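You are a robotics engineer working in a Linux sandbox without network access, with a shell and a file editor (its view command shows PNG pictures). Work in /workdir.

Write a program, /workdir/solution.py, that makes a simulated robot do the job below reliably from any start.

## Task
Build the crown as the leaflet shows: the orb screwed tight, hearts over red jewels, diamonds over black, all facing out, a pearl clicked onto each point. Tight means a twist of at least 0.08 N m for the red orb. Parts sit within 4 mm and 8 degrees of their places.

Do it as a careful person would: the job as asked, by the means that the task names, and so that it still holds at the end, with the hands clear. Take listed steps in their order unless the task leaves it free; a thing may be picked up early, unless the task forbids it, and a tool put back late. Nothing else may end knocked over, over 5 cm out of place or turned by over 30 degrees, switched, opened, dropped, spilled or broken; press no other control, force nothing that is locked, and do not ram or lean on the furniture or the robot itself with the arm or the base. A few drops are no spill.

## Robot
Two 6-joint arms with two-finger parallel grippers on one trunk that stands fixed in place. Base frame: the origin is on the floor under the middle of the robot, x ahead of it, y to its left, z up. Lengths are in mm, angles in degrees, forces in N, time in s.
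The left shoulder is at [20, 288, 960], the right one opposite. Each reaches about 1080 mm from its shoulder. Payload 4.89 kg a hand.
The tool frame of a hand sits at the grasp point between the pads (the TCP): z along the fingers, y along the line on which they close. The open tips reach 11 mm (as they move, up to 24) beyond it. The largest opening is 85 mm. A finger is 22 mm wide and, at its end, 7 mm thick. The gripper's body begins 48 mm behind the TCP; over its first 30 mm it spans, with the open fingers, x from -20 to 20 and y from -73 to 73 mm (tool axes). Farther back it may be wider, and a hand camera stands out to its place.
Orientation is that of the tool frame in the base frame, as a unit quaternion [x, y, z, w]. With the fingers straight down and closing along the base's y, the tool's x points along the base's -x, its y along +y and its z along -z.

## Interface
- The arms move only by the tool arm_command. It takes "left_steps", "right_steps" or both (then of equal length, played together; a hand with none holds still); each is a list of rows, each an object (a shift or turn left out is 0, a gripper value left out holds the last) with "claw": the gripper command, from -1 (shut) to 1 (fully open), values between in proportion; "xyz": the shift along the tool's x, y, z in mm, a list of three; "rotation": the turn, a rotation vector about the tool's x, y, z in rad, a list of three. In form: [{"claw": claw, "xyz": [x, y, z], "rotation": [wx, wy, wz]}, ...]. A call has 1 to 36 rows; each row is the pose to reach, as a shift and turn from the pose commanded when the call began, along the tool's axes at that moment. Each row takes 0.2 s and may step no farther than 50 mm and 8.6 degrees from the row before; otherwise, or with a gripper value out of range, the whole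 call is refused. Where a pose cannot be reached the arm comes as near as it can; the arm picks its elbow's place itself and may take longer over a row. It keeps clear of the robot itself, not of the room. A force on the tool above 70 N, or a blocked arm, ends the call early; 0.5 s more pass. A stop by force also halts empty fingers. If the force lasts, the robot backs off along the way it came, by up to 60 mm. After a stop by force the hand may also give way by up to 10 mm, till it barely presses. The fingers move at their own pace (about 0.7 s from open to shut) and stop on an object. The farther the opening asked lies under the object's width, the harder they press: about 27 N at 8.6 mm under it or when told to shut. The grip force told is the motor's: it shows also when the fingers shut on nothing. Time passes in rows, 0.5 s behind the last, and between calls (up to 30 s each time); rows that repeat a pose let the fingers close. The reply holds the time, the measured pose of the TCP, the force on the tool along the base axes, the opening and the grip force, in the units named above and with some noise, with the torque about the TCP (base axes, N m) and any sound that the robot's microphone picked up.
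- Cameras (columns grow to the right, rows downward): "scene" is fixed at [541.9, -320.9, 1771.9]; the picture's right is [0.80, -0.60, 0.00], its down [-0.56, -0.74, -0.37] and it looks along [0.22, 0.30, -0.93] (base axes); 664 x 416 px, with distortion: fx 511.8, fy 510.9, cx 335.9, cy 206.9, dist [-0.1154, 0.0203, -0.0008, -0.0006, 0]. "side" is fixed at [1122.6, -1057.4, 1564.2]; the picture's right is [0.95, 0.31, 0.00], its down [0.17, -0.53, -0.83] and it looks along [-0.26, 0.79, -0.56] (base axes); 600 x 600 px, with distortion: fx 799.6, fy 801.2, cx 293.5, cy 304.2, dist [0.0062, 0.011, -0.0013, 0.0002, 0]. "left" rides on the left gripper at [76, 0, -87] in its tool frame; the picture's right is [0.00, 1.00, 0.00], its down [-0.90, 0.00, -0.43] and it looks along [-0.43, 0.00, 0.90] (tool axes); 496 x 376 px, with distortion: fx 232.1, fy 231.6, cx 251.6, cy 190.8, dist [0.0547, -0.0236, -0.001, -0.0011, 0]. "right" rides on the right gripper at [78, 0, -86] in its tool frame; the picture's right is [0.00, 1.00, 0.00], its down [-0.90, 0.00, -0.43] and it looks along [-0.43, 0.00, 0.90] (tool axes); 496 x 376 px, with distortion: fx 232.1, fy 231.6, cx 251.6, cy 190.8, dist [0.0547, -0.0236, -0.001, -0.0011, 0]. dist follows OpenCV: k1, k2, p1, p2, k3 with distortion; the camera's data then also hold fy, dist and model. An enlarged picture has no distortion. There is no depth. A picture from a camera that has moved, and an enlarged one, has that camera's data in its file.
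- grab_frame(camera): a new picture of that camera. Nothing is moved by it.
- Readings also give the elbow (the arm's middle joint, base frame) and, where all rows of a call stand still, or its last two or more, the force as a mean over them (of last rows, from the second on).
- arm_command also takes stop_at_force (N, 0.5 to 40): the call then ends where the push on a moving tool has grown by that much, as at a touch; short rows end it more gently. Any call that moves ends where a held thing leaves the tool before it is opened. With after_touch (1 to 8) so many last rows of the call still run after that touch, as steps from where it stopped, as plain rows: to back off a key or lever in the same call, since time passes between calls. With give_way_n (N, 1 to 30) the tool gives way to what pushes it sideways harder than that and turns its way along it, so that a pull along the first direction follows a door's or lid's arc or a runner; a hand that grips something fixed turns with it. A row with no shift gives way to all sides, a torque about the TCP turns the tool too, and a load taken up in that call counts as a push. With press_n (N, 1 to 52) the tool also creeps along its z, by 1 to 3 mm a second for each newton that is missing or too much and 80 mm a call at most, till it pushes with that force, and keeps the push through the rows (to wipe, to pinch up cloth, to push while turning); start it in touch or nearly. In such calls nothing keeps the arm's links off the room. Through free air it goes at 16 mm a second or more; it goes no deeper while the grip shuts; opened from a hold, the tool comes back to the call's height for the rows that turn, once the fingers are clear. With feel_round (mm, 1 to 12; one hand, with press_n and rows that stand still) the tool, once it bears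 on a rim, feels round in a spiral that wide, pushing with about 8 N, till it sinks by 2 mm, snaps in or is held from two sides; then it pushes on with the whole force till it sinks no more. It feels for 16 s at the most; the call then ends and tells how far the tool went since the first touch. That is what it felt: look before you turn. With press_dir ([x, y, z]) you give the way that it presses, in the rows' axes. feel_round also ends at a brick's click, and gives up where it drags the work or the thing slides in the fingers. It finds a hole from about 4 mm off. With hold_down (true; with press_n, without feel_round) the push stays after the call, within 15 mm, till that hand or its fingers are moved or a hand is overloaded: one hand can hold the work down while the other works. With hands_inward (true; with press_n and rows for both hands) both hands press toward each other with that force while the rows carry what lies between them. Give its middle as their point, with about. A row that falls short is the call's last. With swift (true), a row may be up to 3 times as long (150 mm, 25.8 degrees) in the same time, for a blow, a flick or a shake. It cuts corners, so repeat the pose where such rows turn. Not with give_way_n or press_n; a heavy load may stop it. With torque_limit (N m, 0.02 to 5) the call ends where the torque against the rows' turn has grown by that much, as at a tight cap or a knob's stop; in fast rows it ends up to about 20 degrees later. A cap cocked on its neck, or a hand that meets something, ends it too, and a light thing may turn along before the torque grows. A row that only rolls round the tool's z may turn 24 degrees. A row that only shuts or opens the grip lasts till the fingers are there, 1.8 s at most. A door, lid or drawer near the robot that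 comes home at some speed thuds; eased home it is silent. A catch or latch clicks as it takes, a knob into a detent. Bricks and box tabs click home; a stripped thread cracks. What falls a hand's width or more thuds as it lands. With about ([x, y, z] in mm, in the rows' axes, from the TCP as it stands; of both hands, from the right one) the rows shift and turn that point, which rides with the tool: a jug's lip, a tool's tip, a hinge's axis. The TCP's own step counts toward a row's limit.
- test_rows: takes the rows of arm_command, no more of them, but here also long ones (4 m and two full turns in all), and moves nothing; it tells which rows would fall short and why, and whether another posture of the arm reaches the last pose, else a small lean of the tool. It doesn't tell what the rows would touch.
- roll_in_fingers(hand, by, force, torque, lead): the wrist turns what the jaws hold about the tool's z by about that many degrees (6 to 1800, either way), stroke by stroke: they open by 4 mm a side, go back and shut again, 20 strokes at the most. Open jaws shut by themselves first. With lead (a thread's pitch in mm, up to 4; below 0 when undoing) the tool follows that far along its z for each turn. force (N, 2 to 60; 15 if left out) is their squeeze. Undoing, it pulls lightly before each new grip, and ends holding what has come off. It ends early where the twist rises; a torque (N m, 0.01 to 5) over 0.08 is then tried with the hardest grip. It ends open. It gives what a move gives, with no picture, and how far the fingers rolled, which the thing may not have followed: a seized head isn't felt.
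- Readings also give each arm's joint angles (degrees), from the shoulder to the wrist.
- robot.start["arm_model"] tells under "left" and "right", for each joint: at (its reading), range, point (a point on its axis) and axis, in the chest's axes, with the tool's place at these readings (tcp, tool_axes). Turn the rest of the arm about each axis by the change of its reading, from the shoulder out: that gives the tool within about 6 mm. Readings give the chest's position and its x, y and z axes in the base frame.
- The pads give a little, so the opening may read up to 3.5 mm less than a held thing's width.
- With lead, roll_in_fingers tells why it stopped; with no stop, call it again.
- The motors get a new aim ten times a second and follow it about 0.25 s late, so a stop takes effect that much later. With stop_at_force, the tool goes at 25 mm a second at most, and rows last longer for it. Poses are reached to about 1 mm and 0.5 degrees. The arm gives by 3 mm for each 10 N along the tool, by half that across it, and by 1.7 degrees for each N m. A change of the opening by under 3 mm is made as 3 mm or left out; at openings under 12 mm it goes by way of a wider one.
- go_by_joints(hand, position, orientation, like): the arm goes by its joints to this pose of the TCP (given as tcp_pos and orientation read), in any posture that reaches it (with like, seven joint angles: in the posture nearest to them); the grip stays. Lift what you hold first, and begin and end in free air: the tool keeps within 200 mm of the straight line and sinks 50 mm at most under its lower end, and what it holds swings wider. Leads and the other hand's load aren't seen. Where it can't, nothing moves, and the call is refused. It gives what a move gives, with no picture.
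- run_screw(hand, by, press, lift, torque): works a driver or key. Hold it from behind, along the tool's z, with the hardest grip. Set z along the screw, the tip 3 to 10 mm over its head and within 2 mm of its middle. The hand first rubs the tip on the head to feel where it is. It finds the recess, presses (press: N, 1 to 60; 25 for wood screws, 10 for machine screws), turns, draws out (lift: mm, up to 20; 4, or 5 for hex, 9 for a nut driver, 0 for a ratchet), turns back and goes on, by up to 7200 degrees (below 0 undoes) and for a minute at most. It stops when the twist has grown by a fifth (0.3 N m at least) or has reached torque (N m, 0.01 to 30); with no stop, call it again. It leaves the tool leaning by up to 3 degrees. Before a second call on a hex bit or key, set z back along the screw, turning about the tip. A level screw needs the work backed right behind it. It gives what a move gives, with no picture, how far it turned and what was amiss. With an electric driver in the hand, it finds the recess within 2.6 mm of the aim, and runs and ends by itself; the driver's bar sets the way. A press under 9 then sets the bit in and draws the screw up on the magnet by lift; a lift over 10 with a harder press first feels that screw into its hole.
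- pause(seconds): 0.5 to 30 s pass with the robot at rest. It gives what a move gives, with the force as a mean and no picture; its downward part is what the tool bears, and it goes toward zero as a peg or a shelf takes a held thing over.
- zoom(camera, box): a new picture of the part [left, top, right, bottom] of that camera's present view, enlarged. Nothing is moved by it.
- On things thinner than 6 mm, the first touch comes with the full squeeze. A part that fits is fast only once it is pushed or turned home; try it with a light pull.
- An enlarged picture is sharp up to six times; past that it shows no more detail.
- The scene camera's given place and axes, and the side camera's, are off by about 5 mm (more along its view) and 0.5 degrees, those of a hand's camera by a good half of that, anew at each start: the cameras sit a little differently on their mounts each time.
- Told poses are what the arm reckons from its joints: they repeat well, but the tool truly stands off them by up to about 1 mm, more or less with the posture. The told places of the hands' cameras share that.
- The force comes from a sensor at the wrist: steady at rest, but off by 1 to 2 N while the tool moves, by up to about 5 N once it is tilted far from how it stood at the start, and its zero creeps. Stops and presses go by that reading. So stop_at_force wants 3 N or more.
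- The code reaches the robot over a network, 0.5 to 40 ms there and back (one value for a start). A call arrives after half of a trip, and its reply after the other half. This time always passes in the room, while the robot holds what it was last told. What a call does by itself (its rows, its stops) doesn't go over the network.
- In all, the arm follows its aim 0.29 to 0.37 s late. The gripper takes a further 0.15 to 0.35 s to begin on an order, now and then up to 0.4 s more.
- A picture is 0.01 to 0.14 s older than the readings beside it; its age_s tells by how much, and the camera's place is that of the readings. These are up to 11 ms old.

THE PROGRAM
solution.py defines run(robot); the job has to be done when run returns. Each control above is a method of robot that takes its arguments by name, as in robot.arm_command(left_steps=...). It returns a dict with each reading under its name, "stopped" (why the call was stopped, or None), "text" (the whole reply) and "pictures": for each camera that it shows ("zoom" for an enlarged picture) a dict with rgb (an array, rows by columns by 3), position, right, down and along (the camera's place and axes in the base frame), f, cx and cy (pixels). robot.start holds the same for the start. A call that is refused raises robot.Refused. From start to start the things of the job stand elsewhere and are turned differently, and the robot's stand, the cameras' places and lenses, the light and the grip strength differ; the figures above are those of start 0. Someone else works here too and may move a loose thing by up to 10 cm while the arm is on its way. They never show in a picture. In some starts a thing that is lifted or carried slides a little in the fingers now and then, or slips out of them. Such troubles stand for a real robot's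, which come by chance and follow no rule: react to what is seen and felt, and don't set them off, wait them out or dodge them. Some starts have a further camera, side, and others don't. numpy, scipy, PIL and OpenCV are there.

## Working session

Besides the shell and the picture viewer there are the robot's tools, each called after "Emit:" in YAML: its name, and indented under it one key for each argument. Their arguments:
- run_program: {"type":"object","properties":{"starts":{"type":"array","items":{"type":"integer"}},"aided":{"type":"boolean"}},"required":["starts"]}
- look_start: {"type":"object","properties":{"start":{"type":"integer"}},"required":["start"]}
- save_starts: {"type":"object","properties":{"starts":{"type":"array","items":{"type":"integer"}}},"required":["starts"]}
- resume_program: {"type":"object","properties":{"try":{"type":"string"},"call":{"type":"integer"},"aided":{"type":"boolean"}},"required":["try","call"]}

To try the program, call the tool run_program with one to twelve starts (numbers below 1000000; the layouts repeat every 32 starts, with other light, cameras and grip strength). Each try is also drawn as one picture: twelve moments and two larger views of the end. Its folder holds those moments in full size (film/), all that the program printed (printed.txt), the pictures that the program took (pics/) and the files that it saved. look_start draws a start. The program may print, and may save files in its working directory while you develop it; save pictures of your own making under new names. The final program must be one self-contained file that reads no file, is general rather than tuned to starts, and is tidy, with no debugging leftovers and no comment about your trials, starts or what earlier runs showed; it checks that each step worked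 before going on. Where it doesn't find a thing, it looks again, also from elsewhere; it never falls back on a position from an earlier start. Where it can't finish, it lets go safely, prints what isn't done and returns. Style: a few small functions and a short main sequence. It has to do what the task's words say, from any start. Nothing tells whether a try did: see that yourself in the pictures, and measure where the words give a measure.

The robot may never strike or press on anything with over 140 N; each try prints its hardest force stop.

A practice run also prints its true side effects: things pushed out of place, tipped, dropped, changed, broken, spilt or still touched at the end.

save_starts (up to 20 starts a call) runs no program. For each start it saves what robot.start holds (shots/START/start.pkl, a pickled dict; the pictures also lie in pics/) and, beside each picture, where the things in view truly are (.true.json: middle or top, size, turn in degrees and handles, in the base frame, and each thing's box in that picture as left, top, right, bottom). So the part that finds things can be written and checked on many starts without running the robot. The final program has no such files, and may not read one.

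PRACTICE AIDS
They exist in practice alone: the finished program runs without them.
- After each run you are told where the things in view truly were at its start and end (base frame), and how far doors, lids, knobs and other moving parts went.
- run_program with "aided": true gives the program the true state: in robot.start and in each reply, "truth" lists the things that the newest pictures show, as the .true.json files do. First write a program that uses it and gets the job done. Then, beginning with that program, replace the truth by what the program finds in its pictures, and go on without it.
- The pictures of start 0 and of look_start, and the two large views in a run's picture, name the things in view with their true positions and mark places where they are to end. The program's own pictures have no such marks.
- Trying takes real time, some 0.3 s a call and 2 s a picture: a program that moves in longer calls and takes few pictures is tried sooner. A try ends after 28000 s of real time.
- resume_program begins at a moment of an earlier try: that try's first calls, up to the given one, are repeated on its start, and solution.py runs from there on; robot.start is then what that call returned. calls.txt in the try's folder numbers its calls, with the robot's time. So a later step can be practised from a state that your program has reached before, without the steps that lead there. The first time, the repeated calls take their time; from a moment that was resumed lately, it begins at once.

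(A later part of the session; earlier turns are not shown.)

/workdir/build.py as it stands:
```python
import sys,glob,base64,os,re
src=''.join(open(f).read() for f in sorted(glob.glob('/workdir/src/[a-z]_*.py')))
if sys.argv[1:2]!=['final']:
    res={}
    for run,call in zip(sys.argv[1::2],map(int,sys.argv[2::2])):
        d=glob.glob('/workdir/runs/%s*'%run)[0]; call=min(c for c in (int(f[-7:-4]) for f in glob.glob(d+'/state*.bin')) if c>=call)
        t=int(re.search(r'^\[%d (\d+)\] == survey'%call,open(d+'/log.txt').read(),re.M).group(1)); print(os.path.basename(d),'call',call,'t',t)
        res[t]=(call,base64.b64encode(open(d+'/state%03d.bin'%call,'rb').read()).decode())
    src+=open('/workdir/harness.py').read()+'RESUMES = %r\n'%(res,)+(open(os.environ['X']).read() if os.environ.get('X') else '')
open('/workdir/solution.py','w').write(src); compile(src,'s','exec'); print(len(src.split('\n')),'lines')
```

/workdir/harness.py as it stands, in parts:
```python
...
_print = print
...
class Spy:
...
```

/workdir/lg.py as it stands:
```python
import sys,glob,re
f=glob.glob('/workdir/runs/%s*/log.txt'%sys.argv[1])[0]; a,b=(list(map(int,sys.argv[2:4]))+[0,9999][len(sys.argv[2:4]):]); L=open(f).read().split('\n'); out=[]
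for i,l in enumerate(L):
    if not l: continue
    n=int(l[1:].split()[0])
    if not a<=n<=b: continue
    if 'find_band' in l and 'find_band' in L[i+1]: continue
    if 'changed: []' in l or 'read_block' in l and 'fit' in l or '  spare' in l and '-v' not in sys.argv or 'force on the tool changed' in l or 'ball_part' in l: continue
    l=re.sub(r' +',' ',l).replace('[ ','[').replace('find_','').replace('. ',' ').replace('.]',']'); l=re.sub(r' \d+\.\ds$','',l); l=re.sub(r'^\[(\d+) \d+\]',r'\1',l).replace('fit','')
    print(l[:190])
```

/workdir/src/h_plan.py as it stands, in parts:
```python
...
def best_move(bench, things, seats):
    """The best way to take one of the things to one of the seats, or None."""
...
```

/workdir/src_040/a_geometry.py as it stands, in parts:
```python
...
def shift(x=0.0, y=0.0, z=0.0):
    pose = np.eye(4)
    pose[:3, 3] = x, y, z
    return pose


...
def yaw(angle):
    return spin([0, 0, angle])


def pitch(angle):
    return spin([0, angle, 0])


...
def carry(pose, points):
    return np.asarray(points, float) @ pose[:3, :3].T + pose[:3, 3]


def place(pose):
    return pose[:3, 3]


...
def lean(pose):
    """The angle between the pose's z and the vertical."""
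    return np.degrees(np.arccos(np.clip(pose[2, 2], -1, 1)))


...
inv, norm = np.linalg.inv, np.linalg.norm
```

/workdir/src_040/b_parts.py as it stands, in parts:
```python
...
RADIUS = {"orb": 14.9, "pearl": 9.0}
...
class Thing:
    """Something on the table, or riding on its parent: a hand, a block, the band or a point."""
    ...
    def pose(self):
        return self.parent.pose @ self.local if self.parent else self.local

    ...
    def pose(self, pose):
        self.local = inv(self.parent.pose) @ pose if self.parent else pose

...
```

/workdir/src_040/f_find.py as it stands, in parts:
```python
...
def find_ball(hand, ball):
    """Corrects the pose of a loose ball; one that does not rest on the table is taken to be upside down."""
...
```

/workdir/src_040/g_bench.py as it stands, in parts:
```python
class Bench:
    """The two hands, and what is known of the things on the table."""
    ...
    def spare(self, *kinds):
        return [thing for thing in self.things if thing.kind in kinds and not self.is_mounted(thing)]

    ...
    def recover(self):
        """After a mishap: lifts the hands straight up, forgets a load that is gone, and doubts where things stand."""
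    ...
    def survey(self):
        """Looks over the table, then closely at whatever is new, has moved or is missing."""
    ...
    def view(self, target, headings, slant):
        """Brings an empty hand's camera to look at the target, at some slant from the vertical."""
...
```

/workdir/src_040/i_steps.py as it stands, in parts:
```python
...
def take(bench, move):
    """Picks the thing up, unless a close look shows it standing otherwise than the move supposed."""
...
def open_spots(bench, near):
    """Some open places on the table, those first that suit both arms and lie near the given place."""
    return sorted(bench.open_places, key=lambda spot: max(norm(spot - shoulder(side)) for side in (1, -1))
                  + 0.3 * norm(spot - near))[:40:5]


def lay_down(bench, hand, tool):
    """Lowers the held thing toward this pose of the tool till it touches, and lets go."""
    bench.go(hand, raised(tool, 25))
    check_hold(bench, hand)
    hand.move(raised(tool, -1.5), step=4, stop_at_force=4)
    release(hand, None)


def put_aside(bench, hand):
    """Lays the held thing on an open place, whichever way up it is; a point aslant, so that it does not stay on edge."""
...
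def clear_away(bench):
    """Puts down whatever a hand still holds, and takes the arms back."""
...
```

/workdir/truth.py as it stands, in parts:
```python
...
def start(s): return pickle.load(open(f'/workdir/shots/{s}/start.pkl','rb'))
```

```bash
cd /workdir && export OMP_NUM_THREADS=1 && cat > x_skew.py <<'E'

def run(robot):
    global ball_grips
    robot = Spy(robot); bench = Bench(robot); bench.survey()
    random = np.random.default_rng(int(robot.start['pictures']['scene']['rgb'].sum()))
    plain = ball_grips
    def nearest(kind, spot): return min(bench.spare(kind), key=lambda b: norm(place(b.pose) - spot))
    def see(ball): find_ball(bench.view(place(ball.pose), range(-20, 21, 20), 30), ball)
    for cycle in range(4):
        kind = 'orb' if cycle == 0 else 'pearl'
        try:
            bench.survey()
            ball = nearest(kind, [680, 0, 740]); see(ball)
            if lean(ball.pose) < 20:
                tilt = random.choice([79, 105])
                seats = [Thing(kind, shift(*s) @ shift(z=RADIUS[kind]) @ yaw(t) @ pitch(tilt)) for s in open_spots(bench, place(ball.pose))[:2] for t in range(0, 360, 60)]
                move = best_move(bench, [ball], seats)
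                if take(bench, move): lay_down(bench, move.hand, move.seat.pose @ inv(ball.local))
                see(ball)
            top, aside = random.uniform(0.6, 1.05), kind == 'pearl' and random.random() < 0.35
            def skewed(b, anyhow=False):
                for cost, tool in plain(b, True):
                    y, x = abs(b.pose[:3, 2] @ tool[:3, 1]), abs(carry(inv(tool), place(b.pose))[0])
                    if 0.3 < y < top and (x > 5) == aside: yield cost, tool
            ball_grips = skewed
            for _ in range(3):
                move = best_move(bench, [ball], [ball]); before = lean(ball.pose)
                if take(bench, move): break
            g = inv(move.grip)
            _print(kind, 'lean %.0f' % before, 'axis', g[:3, 2], 'aside', aside, 'tilt %.0f' % (180 - lean(move.hand.pose)), 'width', move.hand.width)
            put_aside(bench, move.hand)
            ball_grips = plain
            was = place(ball.pose); see(ball); _print('   laid: off %.0f lean %.0f' % (norm((place(ball.pose) - was)[:2]), lean(ball.pose)))
        except Exception:
            _print(traceback.format_exc()[-130:]); bench.recover()
        ball_grips = plain
    clear_away(bench)
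E
X=x_skew.py python3 build.py
```

```text
1862 lines
```

Emit:
run_program:
  starts: [3,7,12,18,21,26]
  aided: true

```text
start 3: the program ran to its end; ended at 224 s after 78 calls; force stops 0; side effects: none; picture: runs/042_start3/film.png
truly, at the start (base frame, mm): crown band middle [734.0, 4.0, 776.0], turned 162.0 degrees; tall heart point middle [729.0, 201.0, 799.0], turned -86.0 degrees; short diamond point middle [708.0, -166.0, 788.0], turned -97.0 degrees; tall heart point middle [869.0, 210.0, 799.0], turned -86.0 degrees; short diamond point middle [799.0, 206.0, 788.0], turned -86.0 degrees; tall heart point middle [847.0, -184.0, 799.0], turned -97.0 degrees; short diamond point middle [777.0, -175.0, 788.0], turned -97.0 degrees; pearl middle [848.0, 336.0, 750.0], turned 122.0 degrees; pearl middle [812.0, -364.0, 750.0], turned 85.0 degrees; pearl middle [650.0, 233.0, 750.0], turned -12.0 degrees; pearl middle [899.0, 44.0, 750.0], turned -33.0 degrees; pearl middle [751.0, 384.0, 750.0], turned 17.0 degrees; pearl middle [665.0, -331.0, 750.0], turned 151.0 degrees; red orb middle [951.0, -294.0, 754.0], turned 20.0 degrees; slotted block middle [777.0, -175.0, 753.0], turned -97.0 degrees; rib section middle [688.0, -521.0, 754.0], turned -82.0 degrees
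truly, at the end (base frame, mm): crown band middle [734.0, 4.0, 776.0], turned 162.0 degrees; tall heart point middle [729.0, 201.0, 799.0], turned -86.0 degrees; short diamond point middle [708.0, -166.0, 788.0], turned -97.0 degrees; tall heart point middle [869.0, 210.0, 799.0], turned -86.0 degrees; short diamond point middle [799.0, 206.0, 788.0], turned -86.0 degrees; tall heart point middle [847.0, -184.0, 799.0], turned -97.0 degrees; short diamond point middle [777.0, -175.0, 788.0], turned -97.0 degrees; pearl middle [848.0, 336.0, 750.0], turned 122.0 degrees; pearl middle [812.0, -364.0, 750.0], turned 85.0 degrees; pearl middle [650.0, 233.0, 750.0], turned -12.0 degrees; pearl middle [899.0, 44.0, 750.0], turned -33.0 degrees; pearl middle [751.0, 384.0, 750.0], turned 17.0 degrees; pearl middle [665.0, -331.0, 750.0], turned 151.0 degrees; red orb middle [687.0, -259.0, 754.0], turned 89.0 degrees
orb lean 84 axis [ 0.5 -0.6 -0.5] aside False tilt 38 width 29.2
   laid: off 14 lean 84
ve.thing.kind in HEIGHT
                                      ^^^^^^^^^
AttributeError: 'NoneType' object has no attribute 'hand'

ve.thing.kind in HEIGHT
                                      ^^^^^^^^^
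AttributeError: 'NoneType' object has no attribute 'hand'

ve.thing.kind in HEIGHT
                                      ^^^^^^^^^
AttributeError: 'NoneType' object has no attribute 'hand'

start 7: the program ran to its end; ended at 348 s after 118 calls; force stops 0; side effects: crown pearl on the floor; picture: runs/042_start7/film.png
truly, at the start (base frame, mm): crown band middle [783.0, -73.0, 776.0], turned 71.0 degrees; tall heart point middle [760.0, 98.0, 799.0], turned -91.0 degrees; short diamond point middle [743.0, -296.0, 788.0], turned -85.0 degrees; tall heart point middle [900.0, 96.0, 799.0], turned -91.0 degrees; short diamond point middle [830.0, 97.0, 788.0], turned -91.0 degrees; tall heart point middle [882.0, -283.0, 799.0], turned -85.0 degrees; short diamond point middle [812.0, -289.0, 788.0], turned -85.0 degrees; pearl middle [1009.0, 206.0, 750.0], turned 105.0 degrees; pearl middle [959.0, -320.0, 750.0], turned 122.0 degrees; pearl middle [894.0, 256.0, 750.0], turned -69.0 degrees; pearl middle [1008.0, -23.0, 750.0], turned 177.0 degrees; pearl middle [718.0, 200.0, 750.0], turned 138.0 degrees; pearl middle [877.0, -397.0, 750.0], turned -14.0 degrees; red orb middle [664.0, 206.0, 754.0], turned 29.0 degrees; slotted block middle [812.0, -289.0, 753.0], turned -85.0 degrees; rib section middle [688.0, -571.0, 754.0], turned -82.0 degrees
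truly, at the end (base frame, mm): crown band middle [783.0, -73.0, 776.0], turned 71.0 degrees; tall heart point middle [760.0, 98.0, 799.0], turned -91.0 degrees; short diamond point middle [743.0, -296.0, 788.0], turned -85.0 degrees; tall heart point middle [900.0, 96.0, 799.0], turned -91.0 degrees; short diamond point middle [830.0, 97.0, 788.0], turned -91.0 degrees; tall heart point middle [882.0, -283.0, 799.0], turned -85.0 degrees; short diamond point middle [812.0, -289.0, 788.0], turned -85.0 degrees; pearl middle [1009.0, 206.0, 750.0], turned 105.0 degrees; pearl middle [959.0, -320.0, 750.0], turned 122.0 degrees; pearl middle [894.0, 256.0, 750.0], turned -69.0 degrees; pearl middle [669.0, 109.0, 749.0], turned 13.0 degrees; pearl middle [468.0, 847.0, 9.0], turned -75.0 degrees; pearl middle [877.0, -397.0, 750.0], turned -14.0 degrees; red orb middle [664.0, 32.0, 754.0], turned 9.0 degrees
orb lean 83 axis [ 0.2 -0.9 -0.3] aside False tilt 45 width 41.0
   laid: off 8 lean 83
ve.thing.kind in HEIGHT
                                      ^^^^^^^^^
AttributeError: 'NoneType' object has no attribute 'hand'

he left hand was stopped: stopped in row 10 (left hand): the held thing left the tool; the commanded pose is now the measured one

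pearl lean 72 axis [-0.1 -0.9 -0.3] aside True tilt 45 width 21.6
   laid: off 2 lean 71

start 12: the program ran to its end; ended at 289 s after 108 calls; force stops 0; side effects: none; picture: runs/042_start12/film.png
truly, at the start (base frame, mm): crown band middle [763.0, 83.0, 776.0], turned -3.0 degrees; tall heart point middle [712.0, 276.0, 799.0], turned -99.0 degrees; short diamond point middle [758.0, -102.0, 788.0], turned -94.0 degrees; tall heart point middle [850.0, 255.0, 799.0], turned -99.0 degrees; short diamond point middle [781.0, 266.0, 788.0], turned -99.0 degrees; tall heart point middle [897.0, -111.0, 799.0], turned -94.0 degrees; short diamond point middle [827.0, -106.0, 788.0], turned -94.0 degrees; pearl middle [755.0, 429.0, 750.0], turned -76.0 degrees; pearl middle [905.0, -200.0, 750.0], turned -44.0 degrees; pearl middle [956.0, 179.0, 750.0], turned 65.0 degrees; pearl middle [853.0, -336.0, 750.0], turned 84.0 degrees; pearl middle [679.0, 394.0, 750.0], turned -19.0 degrees; pearl middle [841.0, -206.0, 750.0], turned -67.0 degrees; red orb middle [932.0, 88.0, 754.0], turned 19.0 degrees; slotted block middle [781.0, 266.0, 753.0], turned -99.0 degrees; rib section middle [688.0, -421.0, 754.0], turned -82.0 degrees
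truly, at the end (base frame, mm): crown band middle [763.0, 83.0, 776.0], turned -3.0 degrees; tall heart point middle [712.0, 276.0, 799.0], turned -99.0 degrees; short diamond point middle [758.0, -102.0, 788.0], turned -94.0 degrees; tall heart point middle [850.0, 255.0, 799.0], turned -99.0 degrees; short diamond point middle [781.0, 266.0, 788.0], turned -99.0 degrees; tall heart point middle [897.0, -111.0, 799.0], turned -94.0 degrees; short diamond point middle [827.0, -106.0, 788.0], turned -94.0 degrees; pearl middle [755.0, 429.0, 750.0], turned -76.0 degrees; pearl middle [905.0, -200.0, 750.0], turned -44.0 degrees; pearl middle [956.0, 179.0, 750.0], turned 65.0 degrees; pearl middle [853.0, -336.0, 750.0], turned 84.0 degrees; pearl middle [679.0, 394.0, 750.0], turned -19.0 degrees; pearl middle [687.0, -270.0, 749.0], turned 145.0 degrees; red orb middle [718.0, -195.0, 754.0], turned -20.0 degrees
orb lean 84 axis [ 0.5 -0.9 -0.2] aside False tilt 15 width 40.8
   laid: off 9 lean 83
pearl lean 80 axis [-0.4 -0.8 -0.5] aside False tilt 30 width 20.9
   laid: off 9 lean 79
pearl lean 79 axis [-0.6 -0.8  0.1] aside False tilt 30 width 21.1
   laid: off 1 lean 79
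pearl lean 79 axis [ 0.7 -0.7  0. ] aside False tilt 15 width 20.9
   laid: off 3 lean 104

start 18: the program ran to its end; ended at 279 s after 103 calls; force stops 0; side effects: none; picture: runs/042_start18/film.png
truly, at the start (base frame, mm): crown band middle [788.0, 50.0, 776.0], turned 154.0 degrees; tall heart point middle [749.0, 248.0, 799.0], turned -95.0 degrees; short diamond point middle [743.0, -155.0, 788.0], turned -86.0 degrees; tall heart point middle [888.0, 235.0, 799.0], turned -95.0 degrees; short diamond point middle [819.0, 242.0, 788.0], turned -95.0 degrees; tall heart point middle [883.0, -146.0, 799.0], turned -86.0 degrees; short diamond point middle [813.0, -151.0, 788.0], turned -86.0 degrees; pearl middle [989.0, 245.0, 750.0], turned 163.0 degrees; pearl middle [960.0, -318.0, 750.0], turned 88.0 degrees; pearl middle [731.0, 339.0, 750.0], turned 63.0 degrees; pearl middle [844.0, -292.0, 750.0], turned 115.0 degrees; pearl middle [671.0, 228.0, 750.0], turned -137.0 degrees; pearl middle [945.0, -55.0, 750.0], turned -56.0 degrees; red orb middle [661.0, -111.0, 754.0], turned 153.0 degrees; slotted block middle [819.0, 242.0, 753.0], turned -95.0 degrees
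truly, at the end (base frame, mm): crown band middle [788.0, 50.0, 776.0], turned 154.0 degrees; tall heart point middle [749.0, 248.0, 799.0], turned -95.0 degrees; short diamond point middle [743.0, -155.0, 788.0], turned -86.0 degrees; tall heart point middle [888.0, 235.0, 799.0], turned -95.0 degrees; short diamond point middle [819.0, 242.0, 788.0], turned -95.0 degrees; tall heart point middle [883.0, -146.0, 799.0], turned -86.0 degrees; short diamond point middle [813.0, -151.0, 788.0], turned -86.0 degrees; pearl middle [989.0, 245.0, 750.0], turned 163.0 degrees; pearl middle [960.0, -318.0, 750.0], turned 88.0 degrees; pearl middle [731.0, 339.0, 750.0], turned 63.0 degrees; pearl middle [844.0, -292.0, 750.0], turned 115.0 degrees; pearl middle [688.0, 307.0, 749.0], turned 5.0 degrees; pearl middle [945.0, -55.0, 750.0], turned -56.0 degrees; red orb middle [673.0, -30.0, 754.0], turned 159.0 degrees
orb lean 83 axis [ 0.  -1.  -0.1] aside False tilt 30 width 39.5
   laid: off 2 lean 83
pearl lean 71 axis [ 0.3  0.8 -0.6] aside False tilt 30 width 17.1
   laid: off 11 lean 71
pearl lean 72 axis [ 0.1  0.8 -0.6] aside True tilt 45 width 21.3
   laid: off 4 lean 71
pearl lean 71 axis [-0.1  0.9 -0.3] aside False tilt 30 width 21.3
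   laid: off 18 lean 80

start 21: the program ran to its end; ended at 274 s after 100 calls; force stops 0; side effects: none; picture: runs/042_start21/film.png
truly, at the start (base frame, mm): crown band middle [808.0, 64.0, 776.0], turned 6.0 degrees; tall heart point middle [792.0, 243.0, 799.0], turned -87.0 degrees; short diamond point middle [743.0, -94.0, 788.0], turned -94.0 degrees; tall heart point middle [931.0, 251.0, 799.0], turned -87.0 degrees; short diamond point middle [862.0, 247.0, 788.0], turned -87.0 degrees; tall heart point middle [883.0, -105.0, 799.0], turned -94.0 degrees; short diamond point middle [813.0, -100.0, 788.0], turned -94.0 degrees; pearl middle [979.0, 347.0, 750.0], turned -55.0 degrees; pearl middle [985.0, -35.0, 750.0], turned -60.0 degrees; pearl middle [663.0, 229.0, 750.0], turned -161.0 degrees; pearl middle [794.0, -270.0, 750.0], turned 92.0 degrees; pearl middle [766.0, 412.0, 750.0], turned 144.0 degrees; pearl middle [754.0, -299.0, 750.0], turned 136.0 degrees; red orb middle [854.0, -252.0, 754.0], turned -27.0 degrees; rib section middle [688.0, -421.0, 754.0], turned -82.0 degrees; slotted block middle [813.0, -100.0, 753.0], turned -94.0 degrees
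truly, at the end (base frame, mm): crown band middle [808.0, 64.0, 776.0], turned 6.0 degrees; tall heart point middle [792.0, 243.0, 799.0], turned -87.0 degrees; short diamond point middle [743.0, -94.0, 788.0], turned -94.0 degrees; tall heart point middle [931.0, 251.0, 799.0], turned -87.0 degrees; short diamond point middle [862.0, 247.0, 788.0], turned -87.0 degrees; tall heart point middle [883.0, -105.0, 799.0], turned -94.0 degrees; short diamond point middle [813.0, -100.0, 788.0], turned -94.0 degrees; pearl middle [979.0, 347.0, 750.0], turned -55.0 degrees; pearl middle [985.0, -35.0, 750.0], turned -60.0 degrees; pearl middle [657.0, 117.0, 749.0], turned 126.0 degrees; pearl middle [794.0, -270.0, 750.0], turned 92.0 degrees; pearl middle [766.0, 412.0, 750.0], turned 144.0 degrees; pearl middle [754.0, -299.0, 750.0], turned 136.0 degrees; red orb middle [659.0, -23.0, 754.0], turned -99.0 degrees
orb lean 84 axis [ 0.5  0.6 -0.6] aside False tilt 45 width 29.2
   laid: off 19 lean 84
ve.thing.kind in HEIGHT
                                      ^^^^^^^^^
AttributeError: 'NoneType' object has no attribute 'hand'

ve.thing.kind in HEIGHT
                                      ^^^^^^^^^
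AttributeError: 'NoneType' object has no attribute 'hand'

pearl lean 80 axis [ 0.5  0.7 -0.5] aside False tilt 30 width 18.9
   laid: off 14 lean 137

start 26: the program ran to its end; ended at 319 s after 117 calls; force stops 0; side effects: none; picture: runs/042_start26/film.png
truly, at the start (base frame, mm): crown band middle [895.0, -8.0, 776.0], turned -6.0 degrees; tall heart point middle [675.0, 191.0, 799.0], turned -100.0 degrees; short diamond point middle [752.0, -170.0, 788.0], turned -90.0 degrees; tall heart point middle [813.0, 167.0, 799.0], turned -100.0 degrees; short diamond point middle [744.0, 179.0, 788.0], turned -100.0 degrees; tall heart point middle [892.0, -171.0, 799.0], turned -90.0 degrees; short diamond point middle [822.0, -171.0, 788.0], turned -90.0 degrees; pearl middle [725.0, 314.0, 750.0], turned -41.0 degrees; pearl middle [955.0, -299.0, 750.0], turned -154.0 degrees; pearl middle [649.0, 316.0, 750.0], turned 9.0 degrees; pearl middle [755.0, -85.0, 750.0], turned -119.0 degrees; pearl middle [899.0, 153.0, 750.0], turned -158.0 degrees; pearl middle [814.0, -417.0, 750.0], turned -60.0 degrees; red orb middle [720.0, 65.0, 754.0], turned -81.0 degrees; slotted block middle [744.0, 179.0, 753.0], turned -100.0 degrees
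truly, at the end (base frame, mm): crown band middle [895.0, -8.0, 776.0], turned -6.0 degrees; tall heart point middle [675.0, 191.0, 799.0], turned -100.0 degrees; short diamond point middle [752.0, -170.0, 788.0], turned -90.0 degrees; tall heart point middle [813.0, 167.0, 799.0], turned -100.0 degrees; short diamond point middle [744.0, 179.0, 788.0], turned -100.0 degrees; tall heart point middle [892.0, -171.0, 799.0], turned -90.0 degrees; short diamond point middle [822.0, -171.0, 788.0], turned -90.0 degrees; pearl middle [725.0, 314.0, 750.0], turned -41.0 degrees; pearl middle [955.0, -299.0, 750.0], turned -154.0 degrees; pearl middle [649.0, 316.0, 750.0], turned 9.0 degrees; pearl middle [694.0, -88.0, 749.0], turned 126.0 degrees; pearl middle [899.0, 153.0, 750.0], turned -158.0 degrees; pearl middle [814.0, -417.0, 750.0], turned -60.0 degrees; red orb middle [696.0, -9.0, 754.0], turned 54.0 degrees
orb lean 83 axis [ 0.6  0.6 -0.5] aside False tilt 30 width 29.5
   laid: off 4 lean 83
pearl lean 79 axis [ 0.4  0.8 -0.5] aside False tilt 38 width 18.0
   laid: off 6 lean 71
pearl lean 71 axis [-0.2  0.9 -0.3] aside False tilt 30 width 20.9
   laid: off 3 lean 71
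pearl lean 71 axis [-0.1  0.9 -0.3] aside False tilt 30 width 21.6
   laid: off 5 lean 71
```

```bash
cd /workdir && python3 lg.py 042_start7 40 100; grep -c . runs/042_start7/calls.txt; sed -n 55,85p runs/042_start7/calls.txt | tr '\n' ';'
```

```text
41 011_ball_pearl q 0.98 err [-0.3 0.3 -0.4] dyaw 0.0 lean 0.0/0
41 take none
43 == survey; left: o s h h h d d d p p p p p p
48 012_inspect_block_block q 0.54 d [-0.3 0.8 -0 ] [0 0 0.1] err [-0.6 -0.7 0.5] dyaw 0.5 lean 0.0/0
48 read_block 
48 -> [('heart', 180), ('diamond', 180), ('heart', 180)]
52 013_inspect_block_block q 0.55 d [0.1 0.2 -0.1] [0 0 -0] err [0.4 -1.8 0.4] dyaw 0.5 lean 0.0/0
52 read_block 
52 -> [('diamond', -174), ('diamond', -174), ('heart', -174)]
55 014_ball_pearl q 0.98 err [0.1 0.4 -0.3] dyaw 0.0 lean 0.0/0
55 take 0.18 left pearl at [718.1 200.4 750.7] tilt 30 roll 8 -> [670 270 749] tilt 49 roll 35
57 015_ball_pearl q 0.88 err [0.6 0 -0.3] dyaw 0.0 lean 0.0/0
59 touch False off [-0.2 -0 -0.2] F [1 1.2 0.8] Tz -0.04 w 32.0
61 -> (True, 17.6)
61 lay_down 
63 ! ['stopped in row 10 (left hand): the held thing left the tool; the commanded pose is now the measured one']
64 ! ['heard: thud, thud']
65 == survey; left: o s h h h d d d p p p p p p
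67 changed: [('pearl', [468, 847, 9], -75, 74)]
70 016_inspect_block_block q 0.55 d [0.2 -0.5 -0 ] [0 0 -0.1] err [-0.4 -1.2 0.5] dyaw 0.4 lean 0.0/0
70 read_block 
70 -> [('heart', 179), ('diamond', 179), ('heart', 179)]
74 017_inspect_block_block q 0.55 d [0.2 -0 -0.1] [0 0 -0] err [0.6 -1.8 0.4] dyaw 0.5 lean 0.0/0
74 read_block 
74 -> [('diamond', -175), ('diamond', -175), ('heart', -175)]
74 spot_changes pearl
74 -> []
83 018_match_pearl [679.3 255.8] None
87 019_ball_pearl q 0.93 err [-0.2 -0.4 -0.4] dyaw 0.0 lean 0.0/0
87 take -1.88 right pearl at [1007.8 -23.4 750.6] tilt 45 roll 167 -> [670 110 749] tilt 34 roll 30
90 020_ball_pearl q 0.99 err [0.3 -0 -0 ] dyaw 0.0 lean 0.0/0
92 touch False off [-0.8 -0.1 0 ] F [-2.1 -1.3 1.1] Tz 0.11 w 32.4
94 -> (True, 18.0)
94 lay_down 
98 touch True off [-0.1 0.5 3.1] F [-0.8 -1 1.4] Tz -0.03 w 18.0
118
55 168.9 s zoom;56 175.1 s arm_command;57 175.1 s zoom;58 177.1 s arm_command;59 180.0 s arm_command;60 181.5 s arm_command;61 183.4 s arm_command;62 188.5 s arm_command;63 190.9 s arm_command;64 194.4 s arm_command;65 195.4 s arm_command;66 200.2 s arm_command;67 200.2 s grab_frame;68 208.3 s arm_command;69 209.6 s arm_command;70 209.6 s zoom;71 215.7 s arm_command;72 216.9 s arm_command;73 221.8 s arm_command;74 221.8 s zoom;75 228.1 s arm_command;76 230.6 s arm_command;77 230.6 s zoom;78 235.5 s arm_command;79 238.2 s arm_command;80 243.1 s arm_command;81 243.1 s zoom;82 247.2 s arm_command;83 247.2 s zoom;84 252.0 s arm_command;85 257.8 s arm_command;
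```

View /workdir/runs/042_start7/film.png

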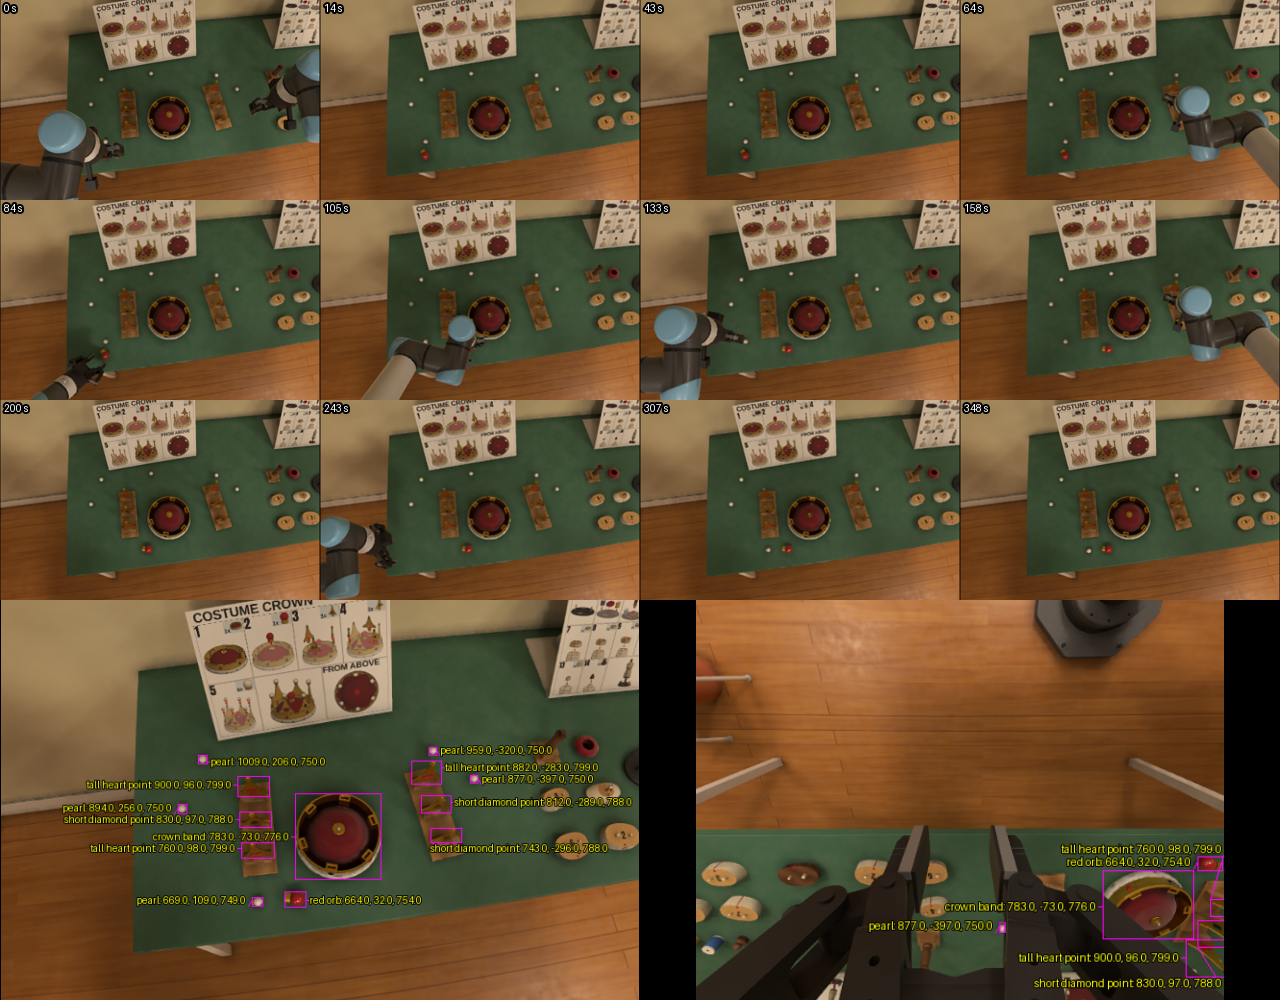

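```bash
cd /workdir && cat x_roll.py; echo ------; cat x_stop.py; ls runs | sed 's/_start.*//' | uniq -c | tail -14 | tr '\n' ';'; for d in runs/035* runs/036* runs/037* runs/038*; do echo "$d: $(head -c 300 $d/printed.txt | head -3 | tr '\n' '|')"; done | cut -c1-260 | awk 'NR%3==1'
```

```text
def run(robot):
    robot = Spy(robot); bench = Bench(robot); bench.survey()
    cases = [(h, v, k) for k in ('pearl', 'orb') for h in (35, 140) for v in (0, 25, 45)] * 2
    cases = cases[int(robot.start['pictures']['scene']['rgb'].sum()) % 2::2] if False else cases[:12]
    for h, v, k in cases:
      for _ in range(3):
        try:
            bench.survey(); parts = [p for p in bench.spare(k) if not p.parent]
            spot = max([s for s in bench.open_places if s[0] < 1000 and abs(s[1]) < 520], key=lambda s: min(norm(bench.obstacles()[:, :2] - s[:2], axis=1).min(), 110) - 0.01 * s[0] + 0.3 * min(40, -(ConvexHull(bench.open_places[:, :2]).equations @ [*s[:2], 1]).max()))
            side = 1 if spot[1] > 0 else -1
            moves = [m for p in parts if (m := best_move(bench, [p], [p]))]
            m = max(moves, key=lambda m: m.value + 2 * (m.hand.side == side))
            if not take(bench, m): continue
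            hand = m.hand; tool = pointing(0, 25); tool = shift(*(spot + [0, 0, h + RADIUS[k]] - place(tool @ hand.held.local))) @ tool
            way = np.array([-0.5, 0.87 * -side, 0]) * 0 + [0, -side, 0]
            bench.go(hand, shift(*(-way * v * 3)) @ tool)
            w = hand.width
            rows = [{"xyz": (hand.aim[:3, :3].T @ (way * v * min(i + 1, 4))).tolist(), **({"claw": (w + 10) / 42.5 - 1} if i >= 0 else {})} for i in range(5)]
            hand.read(robot.arm_command(**{hand.name + "_steps": rows})); hand.aim = hand.pose
            robot.pause(seconds=3); bench.forget(hand.held); hand.held = None; hand.move(raised(hand.aim, 60)); bench.park()
            before = [t['centre'] for t in DEV['last'] if k in t['name']]
            robot.grab_frame(camera='scene')
            new = [t['centre'] for t in DEV['truth'] if k in t['name'] and all(norm(np.subtract(t['centre'], b)) > 4 for b in before)]
            _print('DROP', k, 'h', h, 'v', 5 * v, 'at', spot[:2], 'ends', [(np.subtract(c, spot) * [1, -side, 1]).round().tolist() for c in new])
            break
        except (Trouble, robot.Refused, ValueError) as e:
            _print('T', str(e)[:50]); bench.recover()
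------
_jobs = jobs_left
def jobs_left(bench):
    left = _jobs(bench); DEV.setdefault('first', len(left))
    return left if len(left) > DEV['first'] - 1 else []
      8 029;     12 030;      8 031;     12 032;      6 033;     12 034;      3 035;      1 036;      1 037;      8 038;     12 039;     12 040;     12 041;      6 042;runs/035_start1031: DROP pearl h 35 v 0 at [ 990. -450.] ends [[107.0, 49.0, 9.0]]|DROP pearl h 35 v 125 at [ 970. -150.] ends [[6.0, -15.0, 9.0]]|DROP pearl h 35 v 225 at [ 990. -450.] ends [[10.0, -113.0, 9.0]]|
runs/036_start1046: The crown is built.|
runs/038_start1025: CASE orb 180|step 0 lean 84 err [ 1.  -0.3  1.7] dyaw 0.0 lean 83.6/83|step 1 lean 180 err [ 0.4 -0.4  1.1] dyaw 0.0 lean 180.0/180|
runs/038_start1029: CASE pearl 180|step 0 lean 0 err [ 0.4  0.2 -0.1] dyaw 0.0 lean 0.0/0| take|
runs/038_start1033: CASE pearl 139|step 0 lean 0 err [ 1.  -0.1 -0.2] dyaw 0.0 lean 0.0/0|step 1 lean 72 err [ 0.7  0.5 -0.3] dyaw 0.0 lean 71.5/72|
```

```bash
cd /workdir && cat runs/035*/printed.txt | grep DROP | sort -k2,2 -k4,4n -k6,6n
```

```text
DROP orb h 35 v 0 at [ 850. -330.] ends [[-19.0, -1.0, 19.0]]
DROP orb h 35 v 0 at [ 990. -210.] ends [[-3.0, 0.0, 19.0]]
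DROP orb h 35 v 125 at [ 590. -170.] ends [[105.0, -99.0, 14.0]]
DROP orb h 35 v 225 at [ 590. -170.] ends [[3.0, -133.0, 19.0]]
DROP orb h 140 v 0 at [ 590. -170.] ends [[-88.0, 23.0, 14.0]]
DROP orb h 140 v 125 at [ 990. -210.] ends [[41.0, 76.0, 14.0]]
DROP orb h 140 v 225 at [ 590. -170.] ends [[57.0, -129.0, -726.0]]
DROP pearl h 35 v 0 at [ 850. -370.] ends [[-35.0, 61.0, 10.0]]
DROP pearl h 35 v 0 at [ 990. -450.] ends [[107.0, 49.0, 9.0]]
DROP pearl h 35 v 0 at [430.  10.] ends [[110.0, -38.0, 9.0]]
DROP pearl h 35 v 125 at [ 910. -390.] ends [[37.0, -89.0, 9.0]]
DROP pearl h 35 v 125 at [ 970. -150.] ends [[6.0, -15.0, 9.0]]
DROP pearl h 35 v 225 at [ 930. -350.] ends [[51.0, -98.0, 9.0]]
DROP pearl h 35 v 225 at [ 990. -450.] ends [[10.0, -113.0, 9.0]]
DROP pearl h 140 v 0 at [ 830. -310.] ends [[-145.0, 95.0, 9.0]]
DROP pearl h 140 v 0 at [430.  10.] ends [[41.0, 45.0, 9.0]]
DROP pearl h 140 v 125 at [ 990. -210.] ends [[-119.0, -158.0, 9.0]]
DROP pearl h 140 v 225 at [ 990. -210.] ends [[-56.0, -252.0, 9.0]]
```

```bash
cd /workdir && export OMP_NUM_THREADS=1 && python3 build.py final && python3 unused.py | grep -v __init__; diff solution_040.py solution.py; cp solution.py solution_043.py; rm -rf src_043; cp -r src src_043
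```

```text
1682 lines
unused def run
cloth 4; gold 19; gleam 2; wood 3; red 5; glossy red 2; white 3; pale 2; pad 2; 
long lines []
longest [(18, 'settle'), (19, 'spot_things'), (20, 'outline'), (21, 'likely_slides'), (25, 'match_colour'), (26, 'screw_orb'), (26, 'take'), (28, 'find_ball')]
1205,1206c1205,1206
< def ball_grips(ball):
<     """A ball is pinched square to its axis, best with the camera on the side of its foot; at a pinch, end to end."""
---
> def ball_grips(ball, anyhow=False):
>     """A ball is pinched square to its axis, best with the camera on the side of its foot; else end to end, or anyhow."""
1212c1212,1214
<         if abs(y) < 0.3 and lift < (1.5 if aside else 4):
---
>         if lift >= (1.5 if aside else 4):
>             continue
>         if abs(y) < 0.3:
1214,1215c1216,1217
<         elif abs(y) > 0.985 and lift < 4 and not aside:
<             yield 1, raised(tool, lift) @ shift(y=y * (size - FOOT[ball.kind] - 1) / 2)
---
>         elif anyhow or abs(y) > 0.985 and not aside:
>             yield 2 - abs(y) + abs(aside) / 10, raised(tool, lift) @ shift(y=y * (size - FOOT[ball.kind] - 1) / 2)
1218c1220,1221
< def grips(thing, to_mount):
---
> def grips(thing, seat):
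>     """The ways to take a thing to such a seat, each with its cost; a thing that only has to be got out is its own seat."""
1220c1223
<         return ball_grips(thing)
---
>         return ball_grips(thing, anyhow=seat is thing)
1222,1223c1225,1226
<         return () if to_mount else steep_grips(thing)
<     return fallen_grips(thing, to_mount) if fallen(thing) else point_grips(thing)
---
>         return () if seat.parent else steep_grips(thing)
>     return fallen_grips(thing, seat.parent is not None) if fallen(thing) else point_grips(thing)
1285c1288
<         for hand, (cost, tool) in itertools.product(bench.hands, grips(thing, seats[0].parent is not None)):
---
>         for hand, (cost, tool) in itertools.product(bench.hands, grips(thing, seats[0])):
```

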